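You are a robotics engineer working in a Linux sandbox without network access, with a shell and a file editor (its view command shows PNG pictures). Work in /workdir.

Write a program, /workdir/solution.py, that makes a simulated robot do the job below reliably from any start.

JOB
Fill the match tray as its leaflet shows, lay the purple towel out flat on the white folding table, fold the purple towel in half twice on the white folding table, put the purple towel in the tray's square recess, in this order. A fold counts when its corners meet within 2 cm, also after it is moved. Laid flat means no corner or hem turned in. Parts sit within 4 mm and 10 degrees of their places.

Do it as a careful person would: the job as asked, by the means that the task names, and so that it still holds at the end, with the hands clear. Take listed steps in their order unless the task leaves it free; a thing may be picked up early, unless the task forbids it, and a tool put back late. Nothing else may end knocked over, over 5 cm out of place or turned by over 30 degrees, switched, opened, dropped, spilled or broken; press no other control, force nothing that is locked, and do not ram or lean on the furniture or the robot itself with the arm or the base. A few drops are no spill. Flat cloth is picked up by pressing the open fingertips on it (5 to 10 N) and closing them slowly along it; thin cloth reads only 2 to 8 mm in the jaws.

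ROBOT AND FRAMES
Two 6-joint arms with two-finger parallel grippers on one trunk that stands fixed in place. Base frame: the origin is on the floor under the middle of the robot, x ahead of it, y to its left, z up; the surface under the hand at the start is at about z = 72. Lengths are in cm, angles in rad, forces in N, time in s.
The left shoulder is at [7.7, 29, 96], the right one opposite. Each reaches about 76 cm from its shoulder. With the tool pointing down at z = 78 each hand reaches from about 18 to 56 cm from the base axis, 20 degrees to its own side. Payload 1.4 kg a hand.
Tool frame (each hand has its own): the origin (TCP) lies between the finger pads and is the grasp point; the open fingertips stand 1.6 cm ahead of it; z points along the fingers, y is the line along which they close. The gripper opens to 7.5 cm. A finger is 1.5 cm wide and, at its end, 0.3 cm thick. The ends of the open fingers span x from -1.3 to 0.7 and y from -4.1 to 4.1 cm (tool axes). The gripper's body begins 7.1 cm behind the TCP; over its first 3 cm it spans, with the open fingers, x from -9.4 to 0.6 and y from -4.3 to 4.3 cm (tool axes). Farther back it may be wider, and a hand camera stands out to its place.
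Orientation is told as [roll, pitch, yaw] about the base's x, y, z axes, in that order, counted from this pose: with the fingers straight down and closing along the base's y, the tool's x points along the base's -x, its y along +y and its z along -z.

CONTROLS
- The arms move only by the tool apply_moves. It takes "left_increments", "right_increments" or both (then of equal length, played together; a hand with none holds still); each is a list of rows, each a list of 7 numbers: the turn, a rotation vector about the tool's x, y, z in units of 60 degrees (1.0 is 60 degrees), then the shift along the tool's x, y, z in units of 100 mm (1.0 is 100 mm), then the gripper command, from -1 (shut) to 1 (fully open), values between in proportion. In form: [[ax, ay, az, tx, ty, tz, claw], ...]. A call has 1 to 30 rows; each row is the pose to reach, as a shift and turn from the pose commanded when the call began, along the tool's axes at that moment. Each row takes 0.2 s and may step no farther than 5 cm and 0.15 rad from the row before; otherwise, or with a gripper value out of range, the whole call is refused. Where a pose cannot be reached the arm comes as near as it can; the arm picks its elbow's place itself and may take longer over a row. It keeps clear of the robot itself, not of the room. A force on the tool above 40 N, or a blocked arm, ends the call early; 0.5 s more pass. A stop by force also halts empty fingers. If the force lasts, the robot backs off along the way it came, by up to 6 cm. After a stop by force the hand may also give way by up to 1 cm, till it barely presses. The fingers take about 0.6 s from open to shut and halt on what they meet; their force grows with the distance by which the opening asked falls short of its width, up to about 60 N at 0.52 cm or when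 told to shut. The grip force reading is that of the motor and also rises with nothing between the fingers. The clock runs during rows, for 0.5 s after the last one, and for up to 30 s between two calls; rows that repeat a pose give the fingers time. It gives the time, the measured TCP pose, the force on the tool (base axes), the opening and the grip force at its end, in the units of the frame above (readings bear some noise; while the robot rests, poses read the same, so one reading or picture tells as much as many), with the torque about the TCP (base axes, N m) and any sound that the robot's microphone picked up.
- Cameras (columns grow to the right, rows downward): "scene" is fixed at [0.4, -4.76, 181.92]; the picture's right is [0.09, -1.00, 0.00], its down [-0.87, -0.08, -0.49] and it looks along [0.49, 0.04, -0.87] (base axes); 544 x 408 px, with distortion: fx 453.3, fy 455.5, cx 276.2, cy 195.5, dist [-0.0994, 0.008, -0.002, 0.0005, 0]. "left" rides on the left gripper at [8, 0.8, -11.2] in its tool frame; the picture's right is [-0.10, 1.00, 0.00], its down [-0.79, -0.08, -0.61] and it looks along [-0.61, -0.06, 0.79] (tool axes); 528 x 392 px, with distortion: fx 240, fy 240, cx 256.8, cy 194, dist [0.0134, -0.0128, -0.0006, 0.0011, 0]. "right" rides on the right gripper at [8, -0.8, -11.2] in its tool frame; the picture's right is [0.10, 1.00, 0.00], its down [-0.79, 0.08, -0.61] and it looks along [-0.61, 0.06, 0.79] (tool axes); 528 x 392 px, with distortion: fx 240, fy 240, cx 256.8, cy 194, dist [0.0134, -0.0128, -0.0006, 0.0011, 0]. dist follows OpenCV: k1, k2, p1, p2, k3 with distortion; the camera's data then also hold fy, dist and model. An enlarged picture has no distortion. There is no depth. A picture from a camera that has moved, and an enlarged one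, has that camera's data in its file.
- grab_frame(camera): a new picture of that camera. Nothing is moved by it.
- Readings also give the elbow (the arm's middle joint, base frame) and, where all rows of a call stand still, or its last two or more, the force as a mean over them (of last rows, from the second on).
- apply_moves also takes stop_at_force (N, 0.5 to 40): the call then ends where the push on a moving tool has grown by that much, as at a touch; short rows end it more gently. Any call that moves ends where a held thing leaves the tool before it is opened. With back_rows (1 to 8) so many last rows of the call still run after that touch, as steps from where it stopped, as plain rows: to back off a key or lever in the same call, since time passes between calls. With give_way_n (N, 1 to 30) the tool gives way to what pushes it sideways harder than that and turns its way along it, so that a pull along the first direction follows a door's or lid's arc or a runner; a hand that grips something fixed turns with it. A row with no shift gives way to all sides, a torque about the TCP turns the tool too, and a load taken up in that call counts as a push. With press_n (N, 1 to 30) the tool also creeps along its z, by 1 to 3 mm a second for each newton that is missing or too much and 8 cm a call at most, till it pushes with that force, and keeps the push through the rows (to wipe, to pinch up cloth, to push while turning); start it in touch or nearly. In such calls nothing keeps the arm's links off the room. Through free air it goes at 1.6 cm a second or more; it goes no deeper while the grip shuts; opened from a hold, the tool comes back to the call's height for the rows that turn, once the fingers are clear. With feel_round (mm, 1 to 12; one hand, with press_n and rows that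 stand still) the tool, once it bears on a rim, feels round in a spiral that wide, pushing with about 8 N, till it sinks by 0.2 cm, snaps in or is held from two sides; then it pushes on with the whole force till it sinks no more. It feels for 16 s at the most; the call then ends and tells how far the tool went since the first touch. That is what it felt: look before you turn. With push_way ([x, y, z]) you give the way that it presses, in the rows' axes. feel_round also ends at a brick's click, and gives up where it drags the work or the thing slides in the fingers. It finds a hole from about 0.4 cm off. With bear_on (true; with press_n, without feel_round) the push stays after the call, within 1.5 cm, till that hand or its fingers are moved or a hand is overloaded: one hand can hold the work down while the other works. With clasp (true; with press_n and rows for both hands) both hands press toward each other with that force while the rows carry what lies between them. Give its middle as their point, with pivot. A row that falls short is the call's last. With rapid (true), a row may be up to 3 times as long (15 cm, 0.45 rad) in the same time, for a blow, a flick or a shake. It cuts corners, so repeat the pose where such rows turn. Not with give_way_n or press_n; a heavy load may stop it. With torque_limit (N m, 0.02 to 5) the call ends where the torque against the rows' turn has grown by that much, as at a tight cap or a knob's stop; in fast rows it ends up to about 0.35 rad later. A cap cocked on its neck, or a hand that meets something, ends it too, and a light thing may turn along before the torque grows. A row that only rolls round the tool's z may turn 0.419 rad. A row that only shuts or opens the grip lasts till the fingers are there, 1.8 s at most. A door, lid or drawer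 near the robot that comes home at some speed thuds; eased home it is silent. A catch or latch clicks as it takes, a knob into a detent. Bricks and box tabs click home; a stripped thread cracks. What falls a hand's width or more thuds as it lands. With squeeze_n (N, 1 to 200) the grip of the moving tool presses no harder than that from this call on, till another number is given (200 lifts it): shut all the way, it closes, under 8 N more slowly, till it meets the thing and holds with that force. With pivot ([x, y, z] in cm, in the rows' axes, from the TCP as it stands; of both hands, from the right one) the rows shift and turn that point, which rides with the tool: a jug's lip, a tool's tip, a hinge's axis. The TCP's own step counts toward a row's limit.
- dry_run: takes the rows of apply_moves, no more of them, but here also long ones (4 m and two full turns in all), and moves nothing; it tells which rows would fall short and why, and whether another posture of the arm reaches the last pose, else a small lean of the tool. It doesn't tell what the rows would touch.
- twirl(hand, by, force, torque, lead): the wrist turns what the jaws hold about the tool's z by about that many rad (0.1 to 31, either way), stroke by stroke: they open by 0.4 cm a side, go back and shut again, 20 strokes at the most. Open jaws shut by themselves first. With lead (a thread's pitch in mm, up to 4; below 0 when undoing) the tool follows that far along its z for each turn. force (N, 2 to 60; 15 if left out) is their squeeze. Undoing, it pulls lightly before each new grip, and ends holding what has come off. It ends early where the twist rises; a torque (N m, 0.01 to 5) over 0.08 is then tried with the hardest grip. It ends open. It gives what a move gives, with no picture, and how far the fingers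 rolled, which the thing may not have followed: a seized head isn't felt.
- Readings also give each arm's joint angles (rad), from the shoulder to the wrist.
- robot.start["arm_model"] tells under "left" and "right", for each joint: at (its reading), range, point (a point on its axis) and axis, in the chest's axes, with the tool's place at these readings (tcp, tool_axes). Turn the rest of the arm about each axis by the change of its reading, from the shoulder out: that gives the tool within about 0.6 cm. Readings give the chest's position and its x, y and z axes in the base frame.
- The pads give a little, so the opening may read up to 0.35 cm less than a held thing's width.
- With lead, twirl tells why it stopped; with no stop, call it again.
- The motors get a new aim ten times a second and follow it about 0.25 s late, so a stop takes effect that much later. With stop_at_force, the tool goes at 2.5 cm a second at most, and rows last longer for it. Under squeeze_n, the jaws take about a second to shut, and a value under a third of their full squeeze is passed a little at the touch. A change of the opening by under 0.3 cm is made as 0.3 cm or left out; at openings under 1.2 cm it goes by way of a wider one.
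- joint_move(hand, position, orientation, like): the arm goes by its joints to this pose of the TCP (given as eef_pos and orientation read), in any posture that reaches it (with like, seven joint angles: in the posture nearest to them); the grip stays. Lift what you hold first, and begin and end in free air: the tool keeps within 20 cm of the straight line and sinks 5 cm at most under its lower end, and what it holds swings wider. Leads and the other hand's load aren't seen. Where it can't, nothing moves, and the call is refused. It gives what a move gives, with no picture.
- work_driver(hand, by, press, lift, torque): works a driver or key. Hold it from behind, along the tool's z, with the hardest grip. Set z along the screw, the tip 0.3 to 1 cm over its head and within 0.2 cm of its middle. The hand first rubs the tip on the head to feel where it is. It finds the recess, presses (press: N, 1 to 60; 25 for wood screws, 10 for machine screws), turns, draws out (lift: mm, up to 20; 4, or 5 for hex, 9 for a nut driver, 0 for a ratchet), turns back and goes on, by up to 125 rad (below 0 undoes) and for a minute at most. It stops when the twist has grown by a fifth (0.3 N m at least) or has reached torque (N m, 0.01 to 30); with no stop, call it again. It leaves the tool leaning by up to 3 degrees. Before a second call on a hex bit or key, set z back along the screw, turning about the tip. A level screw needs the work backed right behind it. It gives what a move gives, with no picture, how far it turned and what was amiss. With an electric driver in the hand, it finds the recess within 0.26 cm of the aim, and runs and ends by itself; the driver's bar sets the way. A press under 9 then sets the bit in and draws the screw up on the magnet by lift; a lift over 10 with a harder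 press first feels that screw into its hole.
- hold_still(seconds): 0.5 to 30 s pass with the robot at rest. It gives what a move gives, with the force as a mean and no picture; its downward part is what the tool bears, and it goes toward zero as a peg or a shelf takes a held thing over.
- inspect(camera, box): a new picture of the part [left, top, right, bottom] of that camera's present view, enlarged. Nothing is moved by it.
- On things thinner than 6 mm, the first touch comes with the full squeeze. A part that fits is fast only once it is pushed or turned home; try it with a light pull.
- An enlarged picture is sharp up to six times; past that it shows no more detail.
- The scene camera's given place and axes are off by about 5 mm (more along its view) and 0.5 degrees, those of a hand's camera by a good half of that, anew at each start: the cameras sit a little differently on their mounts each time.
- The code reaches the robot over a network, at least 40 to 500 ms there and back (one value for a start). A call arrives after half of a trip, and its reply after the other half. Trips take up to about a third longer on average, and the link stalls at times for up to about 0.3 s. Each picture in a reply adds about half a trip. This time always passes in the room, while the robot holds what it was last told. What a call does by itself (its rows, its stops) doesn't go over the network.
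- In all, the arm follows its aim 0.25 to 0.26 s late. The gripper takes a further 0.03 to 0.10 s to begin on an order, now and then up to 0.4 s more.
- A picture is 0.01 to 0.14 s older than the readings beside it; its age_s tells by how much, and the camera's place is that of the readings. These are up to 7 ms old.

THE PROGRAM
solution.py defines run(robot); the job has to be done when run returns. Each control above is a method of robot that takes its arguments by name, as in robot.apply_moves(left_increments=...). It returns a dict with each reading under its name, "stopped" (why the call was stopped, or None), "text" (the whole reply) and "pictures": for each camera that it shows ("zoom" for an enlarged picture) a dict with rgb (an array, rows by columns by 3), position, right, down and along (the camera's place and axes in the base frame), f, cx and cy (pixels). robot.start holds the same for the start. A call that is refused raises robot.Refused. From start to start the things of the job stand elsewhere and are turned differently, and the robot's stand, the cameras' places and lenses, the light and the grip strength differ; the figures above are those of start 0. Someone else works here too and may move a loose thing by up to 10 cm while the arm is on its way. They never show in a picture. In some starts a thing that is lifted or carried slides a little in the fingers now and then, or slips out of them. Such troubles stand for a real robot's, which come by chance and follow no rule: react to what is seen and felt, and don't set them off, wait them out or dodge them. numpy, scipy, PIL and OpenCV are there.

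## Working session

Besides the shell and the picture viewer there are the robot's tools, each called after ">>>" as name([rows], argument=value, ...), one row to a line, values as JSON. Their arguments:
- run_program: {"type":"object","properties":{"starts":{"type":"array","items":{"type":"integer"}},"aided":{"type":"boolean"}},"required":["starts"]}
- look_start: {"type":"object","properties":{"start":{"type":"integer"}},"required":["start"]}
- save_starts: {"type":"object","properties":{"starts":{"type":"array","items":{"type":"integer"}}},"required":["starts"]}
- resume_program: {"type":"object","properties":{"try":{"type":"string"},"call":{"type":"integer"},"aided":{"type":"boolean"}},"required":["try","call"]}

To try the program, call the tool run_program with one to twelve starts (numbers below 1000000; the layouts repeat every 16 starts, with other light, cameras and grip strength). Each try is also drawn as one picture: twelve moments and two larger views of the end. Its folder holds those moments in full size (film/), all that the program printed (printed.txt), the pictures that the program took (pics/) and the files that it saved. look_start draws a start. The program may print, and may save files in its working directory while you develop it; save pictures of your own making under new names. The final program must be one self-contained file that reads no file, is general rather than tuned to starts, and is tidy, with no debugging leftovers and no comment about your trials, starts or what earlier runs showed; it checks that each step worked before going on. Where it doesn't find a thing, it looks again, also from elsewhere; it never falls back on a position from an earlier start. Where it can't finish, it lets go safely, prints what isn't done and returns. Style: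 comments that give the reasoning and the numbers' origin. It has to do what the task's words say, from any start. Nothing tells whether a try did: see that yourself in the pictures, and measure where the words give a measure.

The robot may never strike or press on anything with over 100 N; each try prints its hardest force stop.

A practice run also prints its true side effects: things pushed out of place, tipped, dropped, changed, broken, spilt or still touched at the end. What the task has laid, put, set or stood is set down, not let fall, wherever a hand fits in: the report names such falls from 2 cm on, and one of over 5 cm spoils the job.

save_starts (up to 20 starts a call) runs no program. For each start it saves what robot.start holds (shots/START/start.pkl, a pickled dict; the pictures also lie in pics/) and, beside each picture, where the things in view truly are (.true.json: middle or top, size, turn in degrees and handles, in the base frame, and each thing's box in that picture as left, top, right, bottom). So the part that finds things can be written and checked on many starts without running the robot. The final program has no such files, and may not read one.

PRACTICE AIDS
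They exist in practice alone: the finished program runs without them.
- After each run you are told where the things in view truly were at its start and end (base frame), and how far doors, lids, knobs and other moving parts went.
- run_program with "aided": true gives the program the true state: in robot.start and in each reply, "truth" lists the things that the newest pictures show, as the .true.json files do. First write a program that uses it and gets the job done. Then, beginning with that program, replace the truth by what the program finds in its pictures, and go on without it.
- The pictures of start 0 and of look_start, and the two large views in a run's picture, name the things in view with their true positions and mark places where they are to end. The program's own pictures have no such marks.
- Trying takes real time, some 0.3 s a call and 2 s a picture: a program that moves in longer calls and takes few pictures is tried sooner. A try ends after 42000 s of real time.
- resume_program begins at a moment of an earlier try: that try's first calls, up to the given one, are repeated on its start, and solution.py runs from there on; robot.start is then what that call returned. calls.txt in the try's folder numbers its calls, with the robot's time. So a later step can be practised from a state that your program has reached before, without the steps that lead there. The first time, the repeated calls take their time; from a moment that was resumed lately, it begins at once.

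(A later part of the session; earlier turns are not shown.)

View /workdir/tmp/a.png

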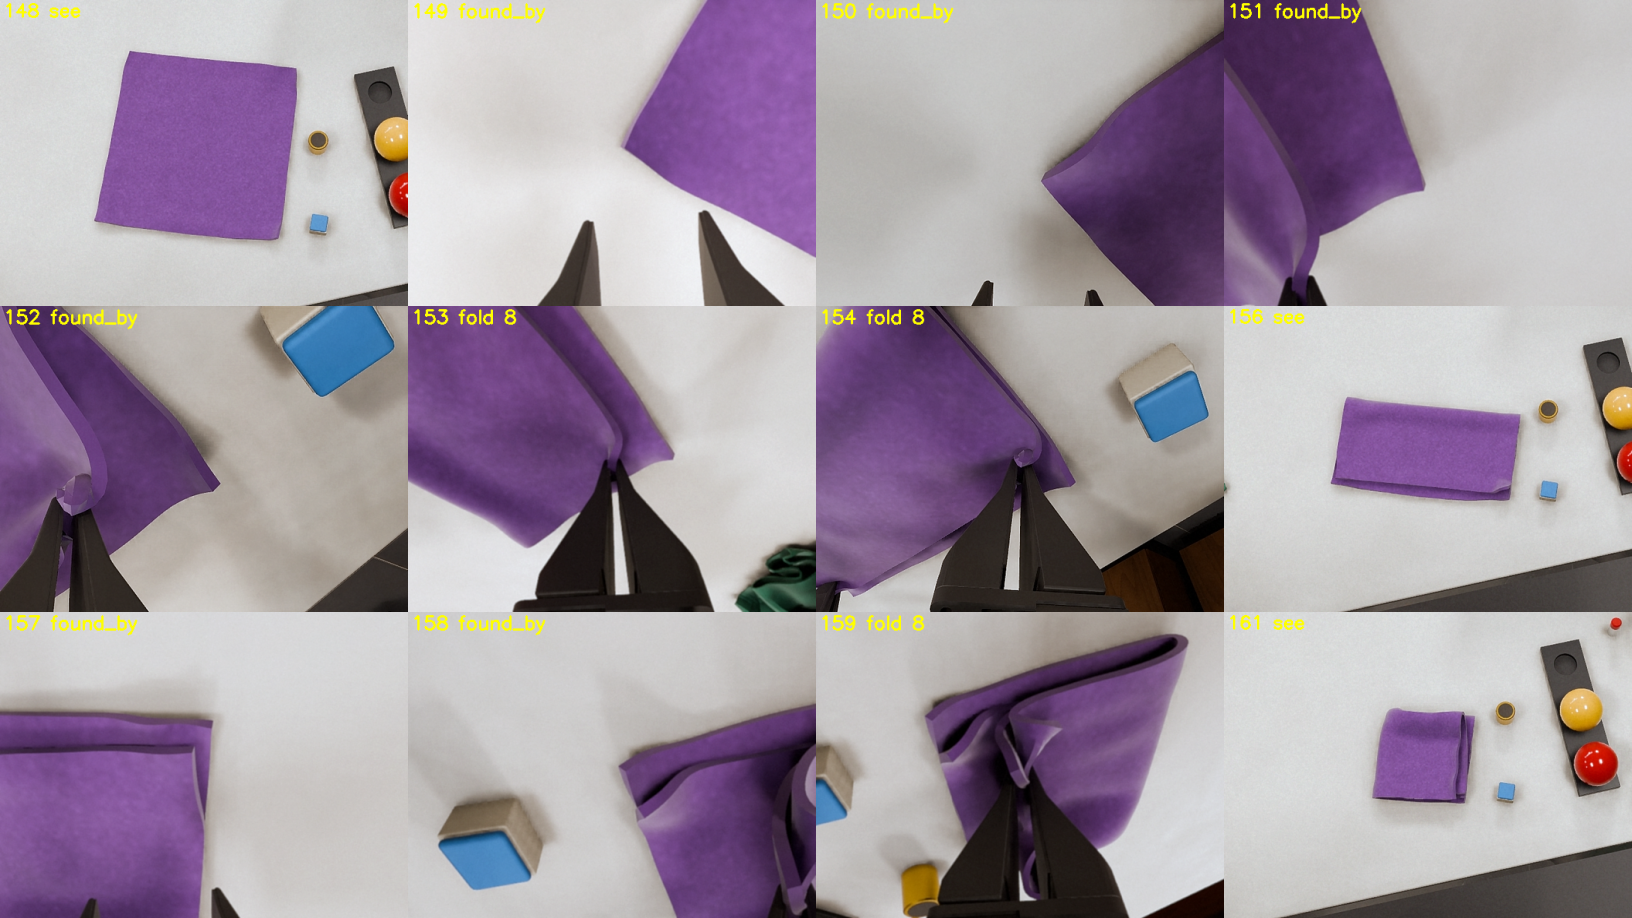

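```bash
cd /workdir && ls && wc -l src/*.py && cat src/10_base.py src/20_rig.py
```

```text
__pycache__
build.sh
pics
runs
shots
solution.py
src
start0
tmp
   226 src/10_base.py
   326 src/20_rig.py
   360 src/30_tray.py
   192 src/40_parts.py
   494 src/50_fill.py
   121 src/60_outline.py
   180 src/70_cloth.py
   329 src/80_towel.py
   111 src/base.py
    46 src/dev.py
    86 src/dev2.py
  2471 total
"""Fill the match tray, lay the towel flat, fold it twice and put it in the tray's recess.

Lengths are in cm and angles in rad, in the base frame. The program first calibrates both arms and all three
cameras on the empty tray. After that it finds every thing afresh before it touches it, and looks at the result
of every step.
"""
import copy
import functools
import itertools
import math

import cv2
import numpy as np
from scipy.ndimage import gaussian_filter1d, minimum_filter1d
from scipy.optimize import least_squares
from scipy.spatial.distance import cdist
from scipy.spatial.transform import Rotation

TABLE = 72.0                        # height of the table top, as the task gives it
UP = np.array([0.0, 0.0, 1.0])
DOWN = np.diag([-1.0, 1.0, -1.0])   # the tool's axes with the fingers straight down
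SIDES = ('left', 'right')
DEG = math.pi / 180


class Trouble(Exception):
    """A step did not work out; the text says which."""


# ---------------------------------------------------------------------------------------------------- geometry

def norm(v):
    return float(np.linalg.norm(v))


def unit(v):
    return np.asarray(v, float) / max(norm(v), 1e-9)


def wrap(angle, period=2 * math.pi):
    return (angle + period / 2) % period - period / 2


def rot(vector):
    return cv2.Rodrigues(np.array(vector, float))[0]


def rotvec(matrix):
    return Rotation.from_matrix(matrix).as_rotvec()


def at(point, z):
    """The point moved to the height z."""
    return np.array([point[0], point[1], z], float)


def heading(v):
    return math.atan2(v[1], v[0])


def toward(angle):
    return np.array([math.cos(angle), math.sin(angle), 0.0])


def attitude(yaw, tilt=0.0):
    """Tool axes with the jaws level, the fingers leaning by tilt from straight down toward the heading yaw."""
    return rot([0, 0, yaw]) @ rot([0, -tilt, 0]) @ DOWN


def hand_yaw(R):
    return heading(R[:, 1]) - math.pi / 2


# -------------------------------------------------------------------------------------------------- kinematics
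# The lengths and ranges are those of robot.start["arm_model"], put into closed form: turret, shoulder, elbow,
# wrist pitch, wrist swing and roll. The TCP lies HAND_OFFSET beside the roll axis.

SHOULDER = {'left': np.array([6.0, 30.0, 96.0]), 'right': np.array([6.0, -30.0, 96.0])}
TURRET, UPPER, FORE, FORE_BEND, WRIST, HAND, HAND_OFFSET = 2.0, 26.4, 25.23, 0.2403, 7.4, 16.63, 4.4
LIMITS = np.array([[-2.5, 2.5], [-1.535, 2.059], [0.035, 3.054], [-1.535, 1.535], [-1.535, 1.535], [-2.059, 2.059]])


def solve(side, p, R):
    """The joint angles for a tool pose, and how far the arm is stretched (1 is straight)."""
    x, z = R[:, 0], R[:, 2]
    w = p - HAND_OFFSET * x - HAND * z - SHOULDER[side]
    turret = math.atan2(w[1], w[0])
    c, s = math.cos(turret), math.sin(turret)
    pitch = math.atan2(z[0] * c + z[1] * s, z[2]) % (2 * math.pi)
    swing = math.asin(max(-1.0, min(1.0, z[1] * c - z[0] * s)))
    r = w[0] * c + w[1] * s - TURRET - WRIST * math.sin(pitch)
    h = w[2] - WRIST * math.cos(pitch)
    d = math.hypot(r, h)
    bend = math.acos(max(-1.0, min(1.0, (d * d - UPPER ** 2 - FORE ** 2) / (2 * UPPER * FORE))))
    shoulder = math.atan2(r, h) - math.atan2(FORE * math.sin(bend), UPPER + FORE * math.cos(bend))
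    elbow = bend + FORE_BEND
    axis = np.array([c * math.cos(pitch), s * math.cos(pitch), -math.sin(pitch)])
    roll = math.atan2(-(axis @ R[:, 1]), axis @ x)
    return np.array([turret, shoulder, elbow, wrap(pitch - shoulder - elbow), swing, roll]), d / (UPPER + FORE)


def skeleton(side, q):
    """Shoulder, elbow, wrist, the root of the hand and the TCP as points, and the tool's axes."""
    out = toward(q[0])
    points = [SHOULDER[side] + TURRET * out]
    for length, angle in (UPPER, q[1]), (FORE, q[1] + q[2] - FORE_BEND), (WRIST, q[1] + q[2] + q[3]):
        points.append(points[-1] + length * (out * math.sin(angle) + UP * math.cos(angle)))
    R = rot([0, 0, q[0]]) @ rot([0, q[1] + q[2] + q[3], 0]) @ rot([-q[4], 0, 0]) @ rot([0, 0, q[5]])
    return np.array(points + [points[-1] + HAND * R[:, 2] + HAND_OFFSET * R[:, 0]]), R


def forward(side, q):
    points, R = skeleton(side, q)
    return points[-1], R


def ease(t):
    return 0.3 * t + 0.7 * t * t * (3 - 2 * t)


def glide(start, end, step=3.0, rows=1):
    """Rows (place, axes, opening) along the straight line between two such poses, eased at both ends.

    step is the mean travel in a row of 0.2 s; the ease makes the fastest row 1.35 times as long.
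    """
    turn = rotvec(start[1].T @ end[1])
    n = max(rows, math.ceil(norm(end[0] - start[0]) / step), math.ceil(norm(turn) / min(0.095, step / 15)))
    return [(start[0] + t * (end[0] - start[0]), start[1] @ rot(t * turn), start[2] + t * (end[2] - start[2]))
            for t in ease(np.arange(1, n + 1) / n)]


# ---------------------------------------------------------------------------------------------------- pictures

def table_white(rgb):
    """The colour of the white table in a picture, which is the largest bright grey thing in it."""
    pixels = rgb.reshape(-1, 3).astype(np.float32)
    low, high = pixels.min(1), pixels.max(1)
    return np.median(pixels[(low >= np.percentile(low, 80)) & (high - low < 0.3 * high)], 0)


def sample(image, pixels, outside=0.0):
    """The image's values at pixel positions of any shape."""
    flat = np.asarray(pixels, np.float32).reshape(-1, 2)
    count = len(flat)
    grid = np.resize(flat, (count // 1000 + 1, 1000, 2))    # remap takes no more than 32767 columns
    values = cv2.remap(image, grid[..., 0], grid[..., 1], cv2.INTER_LINEAR, borderValue=(outside,) * 3)
    return values.reshape((-1,) + image.shape[2:])[:count].reshape(np.shape(pixels)[:-1] + image.shape[2:])


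def ramp(values, low, high):
    return np.clip((values - low) / (high - low), 0, 1)


class View:
    """A picture, scaled so that the table is white (1, 1, 1), with the place c and the axes R of its camera."""

    def __init__(self, picture, white):
        self.rgb = picture['rgb'].astype(np.float32) / white
        self.size = np.array(self.rgb.shape[1::-1])
        self.c = np.array(picture['position'], float)
        u, _, v = np.linalg.svd(np.array([picture['right'], picture['down'], picture['along']], float).T)
        self.R = u @ v
        self.f = float(picture['f'])
        self.K = np.array([[self.f, 0, picture['cx']], [0, picture.get('fy', self.f), picture['cy']], [0, 0, 1.0]])
        self.dist = np.array(picture.get('dist', np.zeros(5)), float)
        self.smooth = cv2.GaussianBlur(self.rgb, (0, 0), 0.7)
        self.hsv = cv2.cvtColor(self.smooth, cv2.COLOR_RGB2HSV)
        self.hidden = np.zeros(self.rgb.shape[:2], np.uint8)    # where the robot itself is in the way

    def moved(self, change):
        """The same picture, its camera turned by change[:3] and shifted by change[3:]."""
        other = copy.copy(self)
        other.R, other.c = rot(change[:3]) @ self.R, self.c + change[3:6]
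        return other

    def project(self, points):
        q = (np.asarray(points, float) - self.c) @ self.R
        depth = np.maximum(q[..., 2], 0.5)
        x, y = q[..., 0] / depth, q[..., 1] / depth
        if self.dist.any():
            k1, k2, p1, p2, k3 = self.dist
            r2 = np.minimum(x * x + y * y, 2.2)     # outside the picture the lens polynomial folds back
            g = 1 + r2 * (k1 + r2 * (k2 + r2 * k3))
            x, y = x * g + 2 * p1 * x * y + p2 * (r2 + 2 * x * x), y * g + p1 * (r2 + 2 * y * y) + 2 * p2 * x * y
        return np.stack([self.K[0, 0] * x + self.K[0, 2], self.K[1, 1] * y + self.K[1, 2]], -1)

    def rays(self, pixels):
        pixels = np.asarray(pixels, float)
        flat = cv2.undistortPoints(pixels.reshape(-1, 1, 2).copy(), self.K, self.dist)[:, 0]
        rays = np.c_[flat, np.ones(len(flat))] @ self.R.T
        return (rays / np.linalg.norm(rays, axis=1, keepdims=True)).reshape(pixels.shape[:-1] + (3,))

    def on_plane(self, pixels, z):
        rays = self.rays(pixels)
        return self.c + rays * ((z - self.c[2]) / np.minimum(rays[..., 2], -1e-3))[..., None]

    def shows(self, pixels, margin=3):
        return ((pixels >= margin) & (pixels <= self.size - 1 - margin)).all(-1)

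    def scale(self, point):
        """Pixels per cm at a point."""
        return self.f / max((np.asarray(point) - self.c) @ self.R[:, 2], 1.0)

    def tint(self, hue, spread, saturation, value=0.15):
        """0 to 1 for each pixel: its hue is within spread of hue (degrees), and it is that vivid and bright."""
        h, s, v = cv2.split(self.hsv)
        return (ramp(abs(wrap(h - hue, 360)), spread + 2, spread - 2) * ramp(s, saturation - 0.06, saturation + 0.06)
                * ramp(v, value - 0.04, value + 0.04)).astype(np.float32)


class Chart:
    """A square grid on a level plane, to look at pictures from straight above. Rows go along x, columns along y."""
< truncated lines 272-331 >
...ce = np.array(reply.get(self.side + '_mean force', reply[self.side + '_ft_force']), float)

    def trim(self, offset, error):
        """Sets the joints' offsets, and the shift that leaves only this error where the readings are true."""
        home = SHOULDER[self.side] + TRUE_AT
        self.offset = offset
        self.shift = home + error - MOUNT @ forward(self.side, solve(self.side, home, DOWN)[0] + offset)[0]

    def skeleton(self, read):
        points, R = skeleton(self.side, read + self.offset)
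        return points @ MOUNT.T + self.shift, MOUNT @ R

    def pose_at(self, read):
        points, R = self.skeleton(read)
        return points[-1], R

    def joints(self, p, R):
        """What the joints read at a true pose, and how far the arm is stretched there."""
        q, stretch = solve(self.side, (p - self.shift) @ MOUNT, MOUNT.T @ R)
        return q - self.offset, stretch

    @property
    def pose(self):
        return (*self.pose_at(self.read), self.opening)

    def slack(self, p, R):
        """How far (rad) a pose is from the nearest joint limit or from the straight arm; below 0 it is out of reach."""
        q, stretch = self.joints(p, R)
        return min((q - LIMITS[:, 0]).min(), (LIMITS[:, 1] - q).min(), (0.995 - stretch) * 8)

    def eased(self, p, R):
        """The axes R, with the fingers leaning outward as much more as the wrist's range and the arm's length need."""
        for _ in range(25):
            q, stretch = self.joints(p, R)
            excess = max((q[3] - LIMITS[3, 1] + 0.03) / 3, (stretch - 0.993) * 2)
            if excess < 3e-4:
                break
            R = rot(min(excess, 0.1) * toward(q[0] - math.pi / 2)) @ R
        return R

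    def pushing(self, p, R, force):
        """The pose to ask for so that the tool, stopped at (p, R), pushes with this force. The joints are springs."""
        q = self.joints(p, R)[0]
        levers = np.array([self.pose_at(q + 1e-4 * joint)[0] - self.pose_at(q)[0] for joint in np.eye(6)]) / 1e-2
        return self.pose_at(q + levers @ force / STIFFNESS)

    def path(self, *stops, step=3.0, rows=1):
        """Rows from the present pose through the stops, each (place, axes) or (place, axes, opening)."""
        result = [self.pose]
        for stop in stops:
            result += glide(result[-1], (np.asarray(stop[0], float), *stop[1:], result[-1][2])[:3], step, rows)
        return result[1:]

    def swing(self, p, R, opening=None, start=None):
        """Rows to a pose with all joints turning evenly, for long ways through free air."""
        start = start or self.pose
        q0, q1 = (self.joints(place, self.eased(place, axes))[0] for place, axes in (start[:2], (p, R)))
        coarse = [self.pose_at(q0 + t * (q1 - q0)) for t in np.linspace(0, 1, 7)]
        n = math.ceil(sum(max(norm(b[0] - a[0]) / 3.4, norm(rotvec(a[1].T @ b[1])) / 0.1)
                          for a, b in zip(coarse, coarse[1:]))) + 1
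        poses = [self.pose_at(q0 + ease(t) * (q1 - q0)) for t in np.arange(1, n + 1) / n]
        floor = min(start[0][2], p[2])
        return [(at(place, max(place[2], floor)), axes, start[2] if opening is None else opening) for place, axes in poses]

    def commands(self, rows):
        """The poses to command for these rows: each joint leads by its dead band in the way that it turns."""
        low, high = self.band
        lead = np.clip(solve(self.side, *self.command)[0] - self.read, low, high)
        before, result = self.read, []
        for p, R, opening in rows:
            q = self.joints(p, self.eased(p, R))[0]
            lead = np.clip(lead + (q - before) / 0.003 * (high - low), low, high)
            result.append((*forward(self.side, np.clip(q + lead, *(0.995 * LIMITS.T))), opening))
            before = q
        return result

    def learn(self, before):
        """After a free move, what a joint still lags behind its command is the edge of its dead band."""
        lead = solve(self.side, *self.command)[0] - self.read
        for j, moved in enumerate(self.read - before):
            edge = int(moved > 0)
            if 0.003 < abs(moved) < 0.12 and abs(lead[j] - self.band[edge, j]) < 0.008:
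                self.band[edge, j] += 0.35 * (lead[j] - self.band[edge, j])

    def camera(self, p, R, view=None):
        """A view (by default a blank one) with its camera where it is when the tool has this pose."""
        view = copy.copy(view or View(self.picture, self.white))
        view.c, view.R = p + R @ self.eye, R @ self.eye_axes
        return view

    def finger_mask(self, view, grow=0.15):
        """Where the fingers and the gripper's body cover a picture of this hand, with a margin of grow cm."""
        mask = np.zeros(view.rgb.shape[:2], np.uint8)
        local = self.camera(np.zeros(3), np.eye(3), view)
        body = np.array(list(itertools.product((-9.5, 0.9), (-6.5, 6.5), (-6.0, -9.0))))
        pieces = [finger_corners(self.gap, sign)[i:i + 8] for sign in (-1, 1) for i in range(0, 20, 4)]
        for corners in pieces + [body]:
            cv2.fillConvexPoly(mask, cv2.convexHull(np.round(local.project(corners)).astype(np.int32)), 1)
        size = 2 * round(grow * local.scale(np.zeros(3))) + 1
        return cv2.dilate(mask, np.ones((size, size), np.uint8))


class Rig:
    """The robot: two arms and three cameras."""

    def __init__(self, robot):
        self.robot = robot
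        self.arms = {side: Arm(side, robot.start) for side in SIDES}
        picture = robot.start['pictures']['scene']
        self.white = table_white(picture['rgb'])
        self.scene = View(picture, self.white)

    def take(self, reply):
        for arm in self.arms.values():
            arm.take(reply)
        return reply

    def move(self, paths, touching=False, **options):
        """Plays the rows of one or both arms, {arm: rows}. Returns why it stopped early, or None."""
        count = max(len(rows) for rows in paths.values())
        tracks = {arm: [(*arm.command, arm.opening)] + arm.commands(rows + rows[-1:] * (count - len(rows)))
                  for arm, rows in paths.items()}
        i = 1
        while i < len(next(iter(tracks.values()))):
            # The lead can make a row longer than the 5 cm and 0.15 rad allowed; such rows are halved.
            if any(norm(t[i][0] - t[i - 1][0]) > 4.9 or norm(rotvec(t[i][1].T @ t[i - 1][1])) > 0.135
                   for t in tracks.values()):
                for track in tracks.values():
                    track.insert(i, halfway(track[i - 1], track[i]))
            else:
                i += 1
        before = {arm: arm.read for arm in paths}
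        done = 1
        while done < i:
            # A call ends after 30 rows, or at 1.4 rad from its start, where turn vectors begin to overstate a step.
            end = done + 1
            while end < min(i, done + 30) and all(norm(rotvec(t[done - 1][1].T @ t[end][1])) < 1.4
                                                  for t in tracks.values()):
                end += 1
            stopped = self.play({arm: track[done:end] for arm, track in tracks.items()}, touching, options)
            if stopped:
                return stopped
            done = end
        if not touching:
            for arm in paths:
                arm.learn(before[arm])
        return None

    def play(self, tracks, touching, options):
        for arm, track in tracks.items():
            p0, R0 = arm.command
            options = {**options, arm.side + '_increments': [
                [*map(float, rotvec(R0.T @ R) / (60 * DEG)), *map(float, (p - p0) @ R0 / 10),
                 float(np.clip(2 * opening / OPEN - 1, -1, 1))] for p, R, opening in track]}
        stopped = self.take(self.robot.apply_moves(**options))['stopped']
        for arm, track in tracks.items():
            arm.command, arm.opening = track[-1][:2], track[-1][2]
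            if not touching and abs(solve(arm.side, *arm.command)[0] - arm.read).max() > 0.08:
                stopped = stopped or 'fell short'
        for arm in tracks:
            if stopped:
                # The robot has changed the commanded pose by itself; it lies near the reading.
                arm.command, arm.command_known = forward(arm.side, arm.read + arm.band.mean(0)), False
        return stopped

    def renew(self, arm):
        """Makes the commanded pose known exactly, by commanding the present one outright. For free air only."""
        if not arm.command_known:
            p, R = forward(arm.side, arm.read)
            angles = Rotation.from_matrix(R @ DOWN).as_euler('xyz')
            try:
                self.take(self.robot.joint_move(hand=arm.side, position=p.tolist(), orientation=angles.tolist()))
            except self.robot.Refused:
                return
            arm.command, arm.command_known = (p, R), True

    def settle(self, arm, p, R, within=0.15, tries=2):
        """Trims the last millimetres that friction has left."""
        for _ in range(tries):
            now = arm.pose
            if norm(now[0] - p) < within and norm(rotvec(now[1].T @ R)) < 0.02:
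                break
            self.move({arm: arm.path((p, R), step=0.6, rows=2)})

    def look(self, arm=None, around=None, margin=0.0):
        """A new picture of a hand's camera, or of the scene camera; enlarged around some points if they are given."""
        name = arm.side if arm else 'scene'
        whole = arm.camera(*arm.pose[:2]) if arm else self.scene
        box = None
        if around is not None:
            pixels = np.clip(whole.project(np.reshape(around, (-1, 3))), 0, whole.size)
            grow = margin * whole.scale(np.reshape(around, (-1, 3)).mean(0))
            # Enlarging adds detail up to six times; the box gets the picture's own shape and stays inside it.
            half = max(((np.ptp(pixels, axis=0) / 2 + grow) / whole.size).max(), 0.5 / 6) * whole.size
            if half[0] < 0.42 * whole.size[0]:
                middle = np.clip((pixels.min(0) + pixels.max(0)) / 2, half, whole.size - half)
                box = [int(round(value)) for value in (*(middle - half), *(middle + half))]
        if box:
            picture = self.robot.inspect(camera=name, box=box)['pictures']['zoom']
        else:
            picture = self.robot.grab_frame(camera=name)['pictures'][name]
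        view = View(picture, arm.white if arm else self.white)
        if arm:
            # An arm may still be settling when its move has ended, so the picture's own reading counts.
            R = view.R @ arm.given_eye[1].T
            arm.read = solve(arm.side, view.c - R @ arm.given_eye[0], R)[0]
            whole = arm.camera(*arm.pose[:2], view)
        view.c, view.R = whole.c, whole.R
        view.hidden = arm.finger_mask(view) if arm else self.arms_mask(view)
        return view

    def arms_mask(self, view, postures=None):
        """Where the arms cover a scene picture, drawn as rows of balls that hold links, motors and hand cameras."""
        mask = np.zeros(view.rgb.shape[:2], np.uint8)
        for arm, read in (postures or {arm: arm.read for arm in self.arms.values()}).items():
            points, R = arm.skeleton(read)
            tcp = points[-1]
            links = [(points[0] - 10 * UP, points[0], 4.5), (points[0], points[1], 5.0), (points[1], points[2], 6.0),
                     (points[2], points[3], 6.0), (points[3], tcp + R @ [-4.4, 0, -8], 4.0),
                     (tcp + R @ [-4.4, 0, -5], tcp + R @ [-4.4, 0, -8], 7.0), (tcp + R @ [0, 4, 1], tcp + R @ [0, -4, 1], 1.5),
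                     (tcp + R @ [-4.4, 0, -12.5], tcp + R @ [8.8, 0, -12.1], 2.0)]
            for a, b, radius in links:
                beads = np.linspace(a, b, 2 + int(2 * norm(b - a) / radius))
                for bead, pixel in zip(beads, np.clip(view.project(beads), -9000, 9000).astype(int).tolist()):
                    if unit(bead - view.c) @ view.R[:, 2] > 0.4:
                        cv2.circle(mask, pixel, int(min(radius * view.scale(bead), 2000)) + 1, 1, -1)
        return mask

    def park(self, *arms, clear=None):
        """Swings arms out to their own sides; given points, to where they hide the least of the ground between them."""
        paths = {}
        for arm in arms:
            yaws = np.array([70, 40, 5, 120] if clear is not None else [70]) * DEG * (1 if arm.side == 'left' else -1)
            poses = [(at(SHOULDER[arm.side] + 26 * toward(yaw), 97.0), attitude(yaw, 10 * DEG)) for yaw in yaws]
            if clear is not None:
                ground = np.zeros(self.scene.rgb.shape[:2], np.uint8)
                cv2.fillConvexPoly(ground, cv2.convexHull(self.scene.project(clear).astype(np.int32)), 1)
                poses.sort(key=lambda pose: round(
                    20 * (ground & self.arms_mask(self.scene, {arm: arm.joints(*pose)[0]})).sum()
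                    / max(ground.sum(), 1)))
            if norm(poses[0][0] - arm.pose[0]) > 2:
                paths[arm] = self.over(arm, *poses[0])
        if paths:
            self.move(paths)

    def over(self, arm, p, R, opening=None, height=85.0):
        """Rows that rise to a height above everything on the table, swing across and come straight down to a pose."""
        def aloft(place, axes):
            stops = [place + max(0.0, height - place[2]) * way_up(axes)]
            if stops[0][0] < 32 and stops[0][2] < 92:
                stops.append(np.array([32, *stops[0][1:]]))     # the hand turns only where it can't meet the shelf
            return stops

        start, p = arm.pose, np.asarray(p, float)
        if norm((p - start[0])[:2]) < 3 and norm(rotvec(R.T @ start[1])) < 0.2:
            return arm.path((p, R, start[2] if opening is None else opening))
        rows = arm.path(*[(stop, start[1]) for stop in aloft(*start[:2]) if norm(stop - start[0]) > 1])
        *down, top = [p] + [stop for stop in aloft(p, R) if norm(stop - p) > 0.5]
        rows += arm.swing(top, R, opening, rows[-1] if rows else None)
        for stop in reversed(down):
            rows += glide(rows[-1], (stop, R, rows[-1][2]), 2.5, 2)
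        return rows

    def go(self, arm, p, R, opening=None, height=85.0):
        """Takes one arm to a pose by way of free air, after parking the other one."""
        self.park(*(other for other in self.arms.values() if other is not arm))
        self.renew(arm)
        return self.move({arm: self.over(arm, p, R, opening, height)})

    def grip(self, openings, rows=1, **options):
        """Moves only the fingers, {arm: opening}."""
        return self.play({arm: [(*arm.command, opening)] * rows for arm, opening in openings.items()}, True, options)


def way_up(R):
    """The step for each cm of rise: straight up, but out from under the shelf if the fingers lean toward the robot."""
    return np.array([max(0.0, R[0, 2] / R[2, 2]), 0.0, 1.0])


def halfway(a, b):
    return (a[0] + b[0]) / 2, a[1] @ rot(rotvec(a[1].T @ b[1]) / 2), b[2]
```

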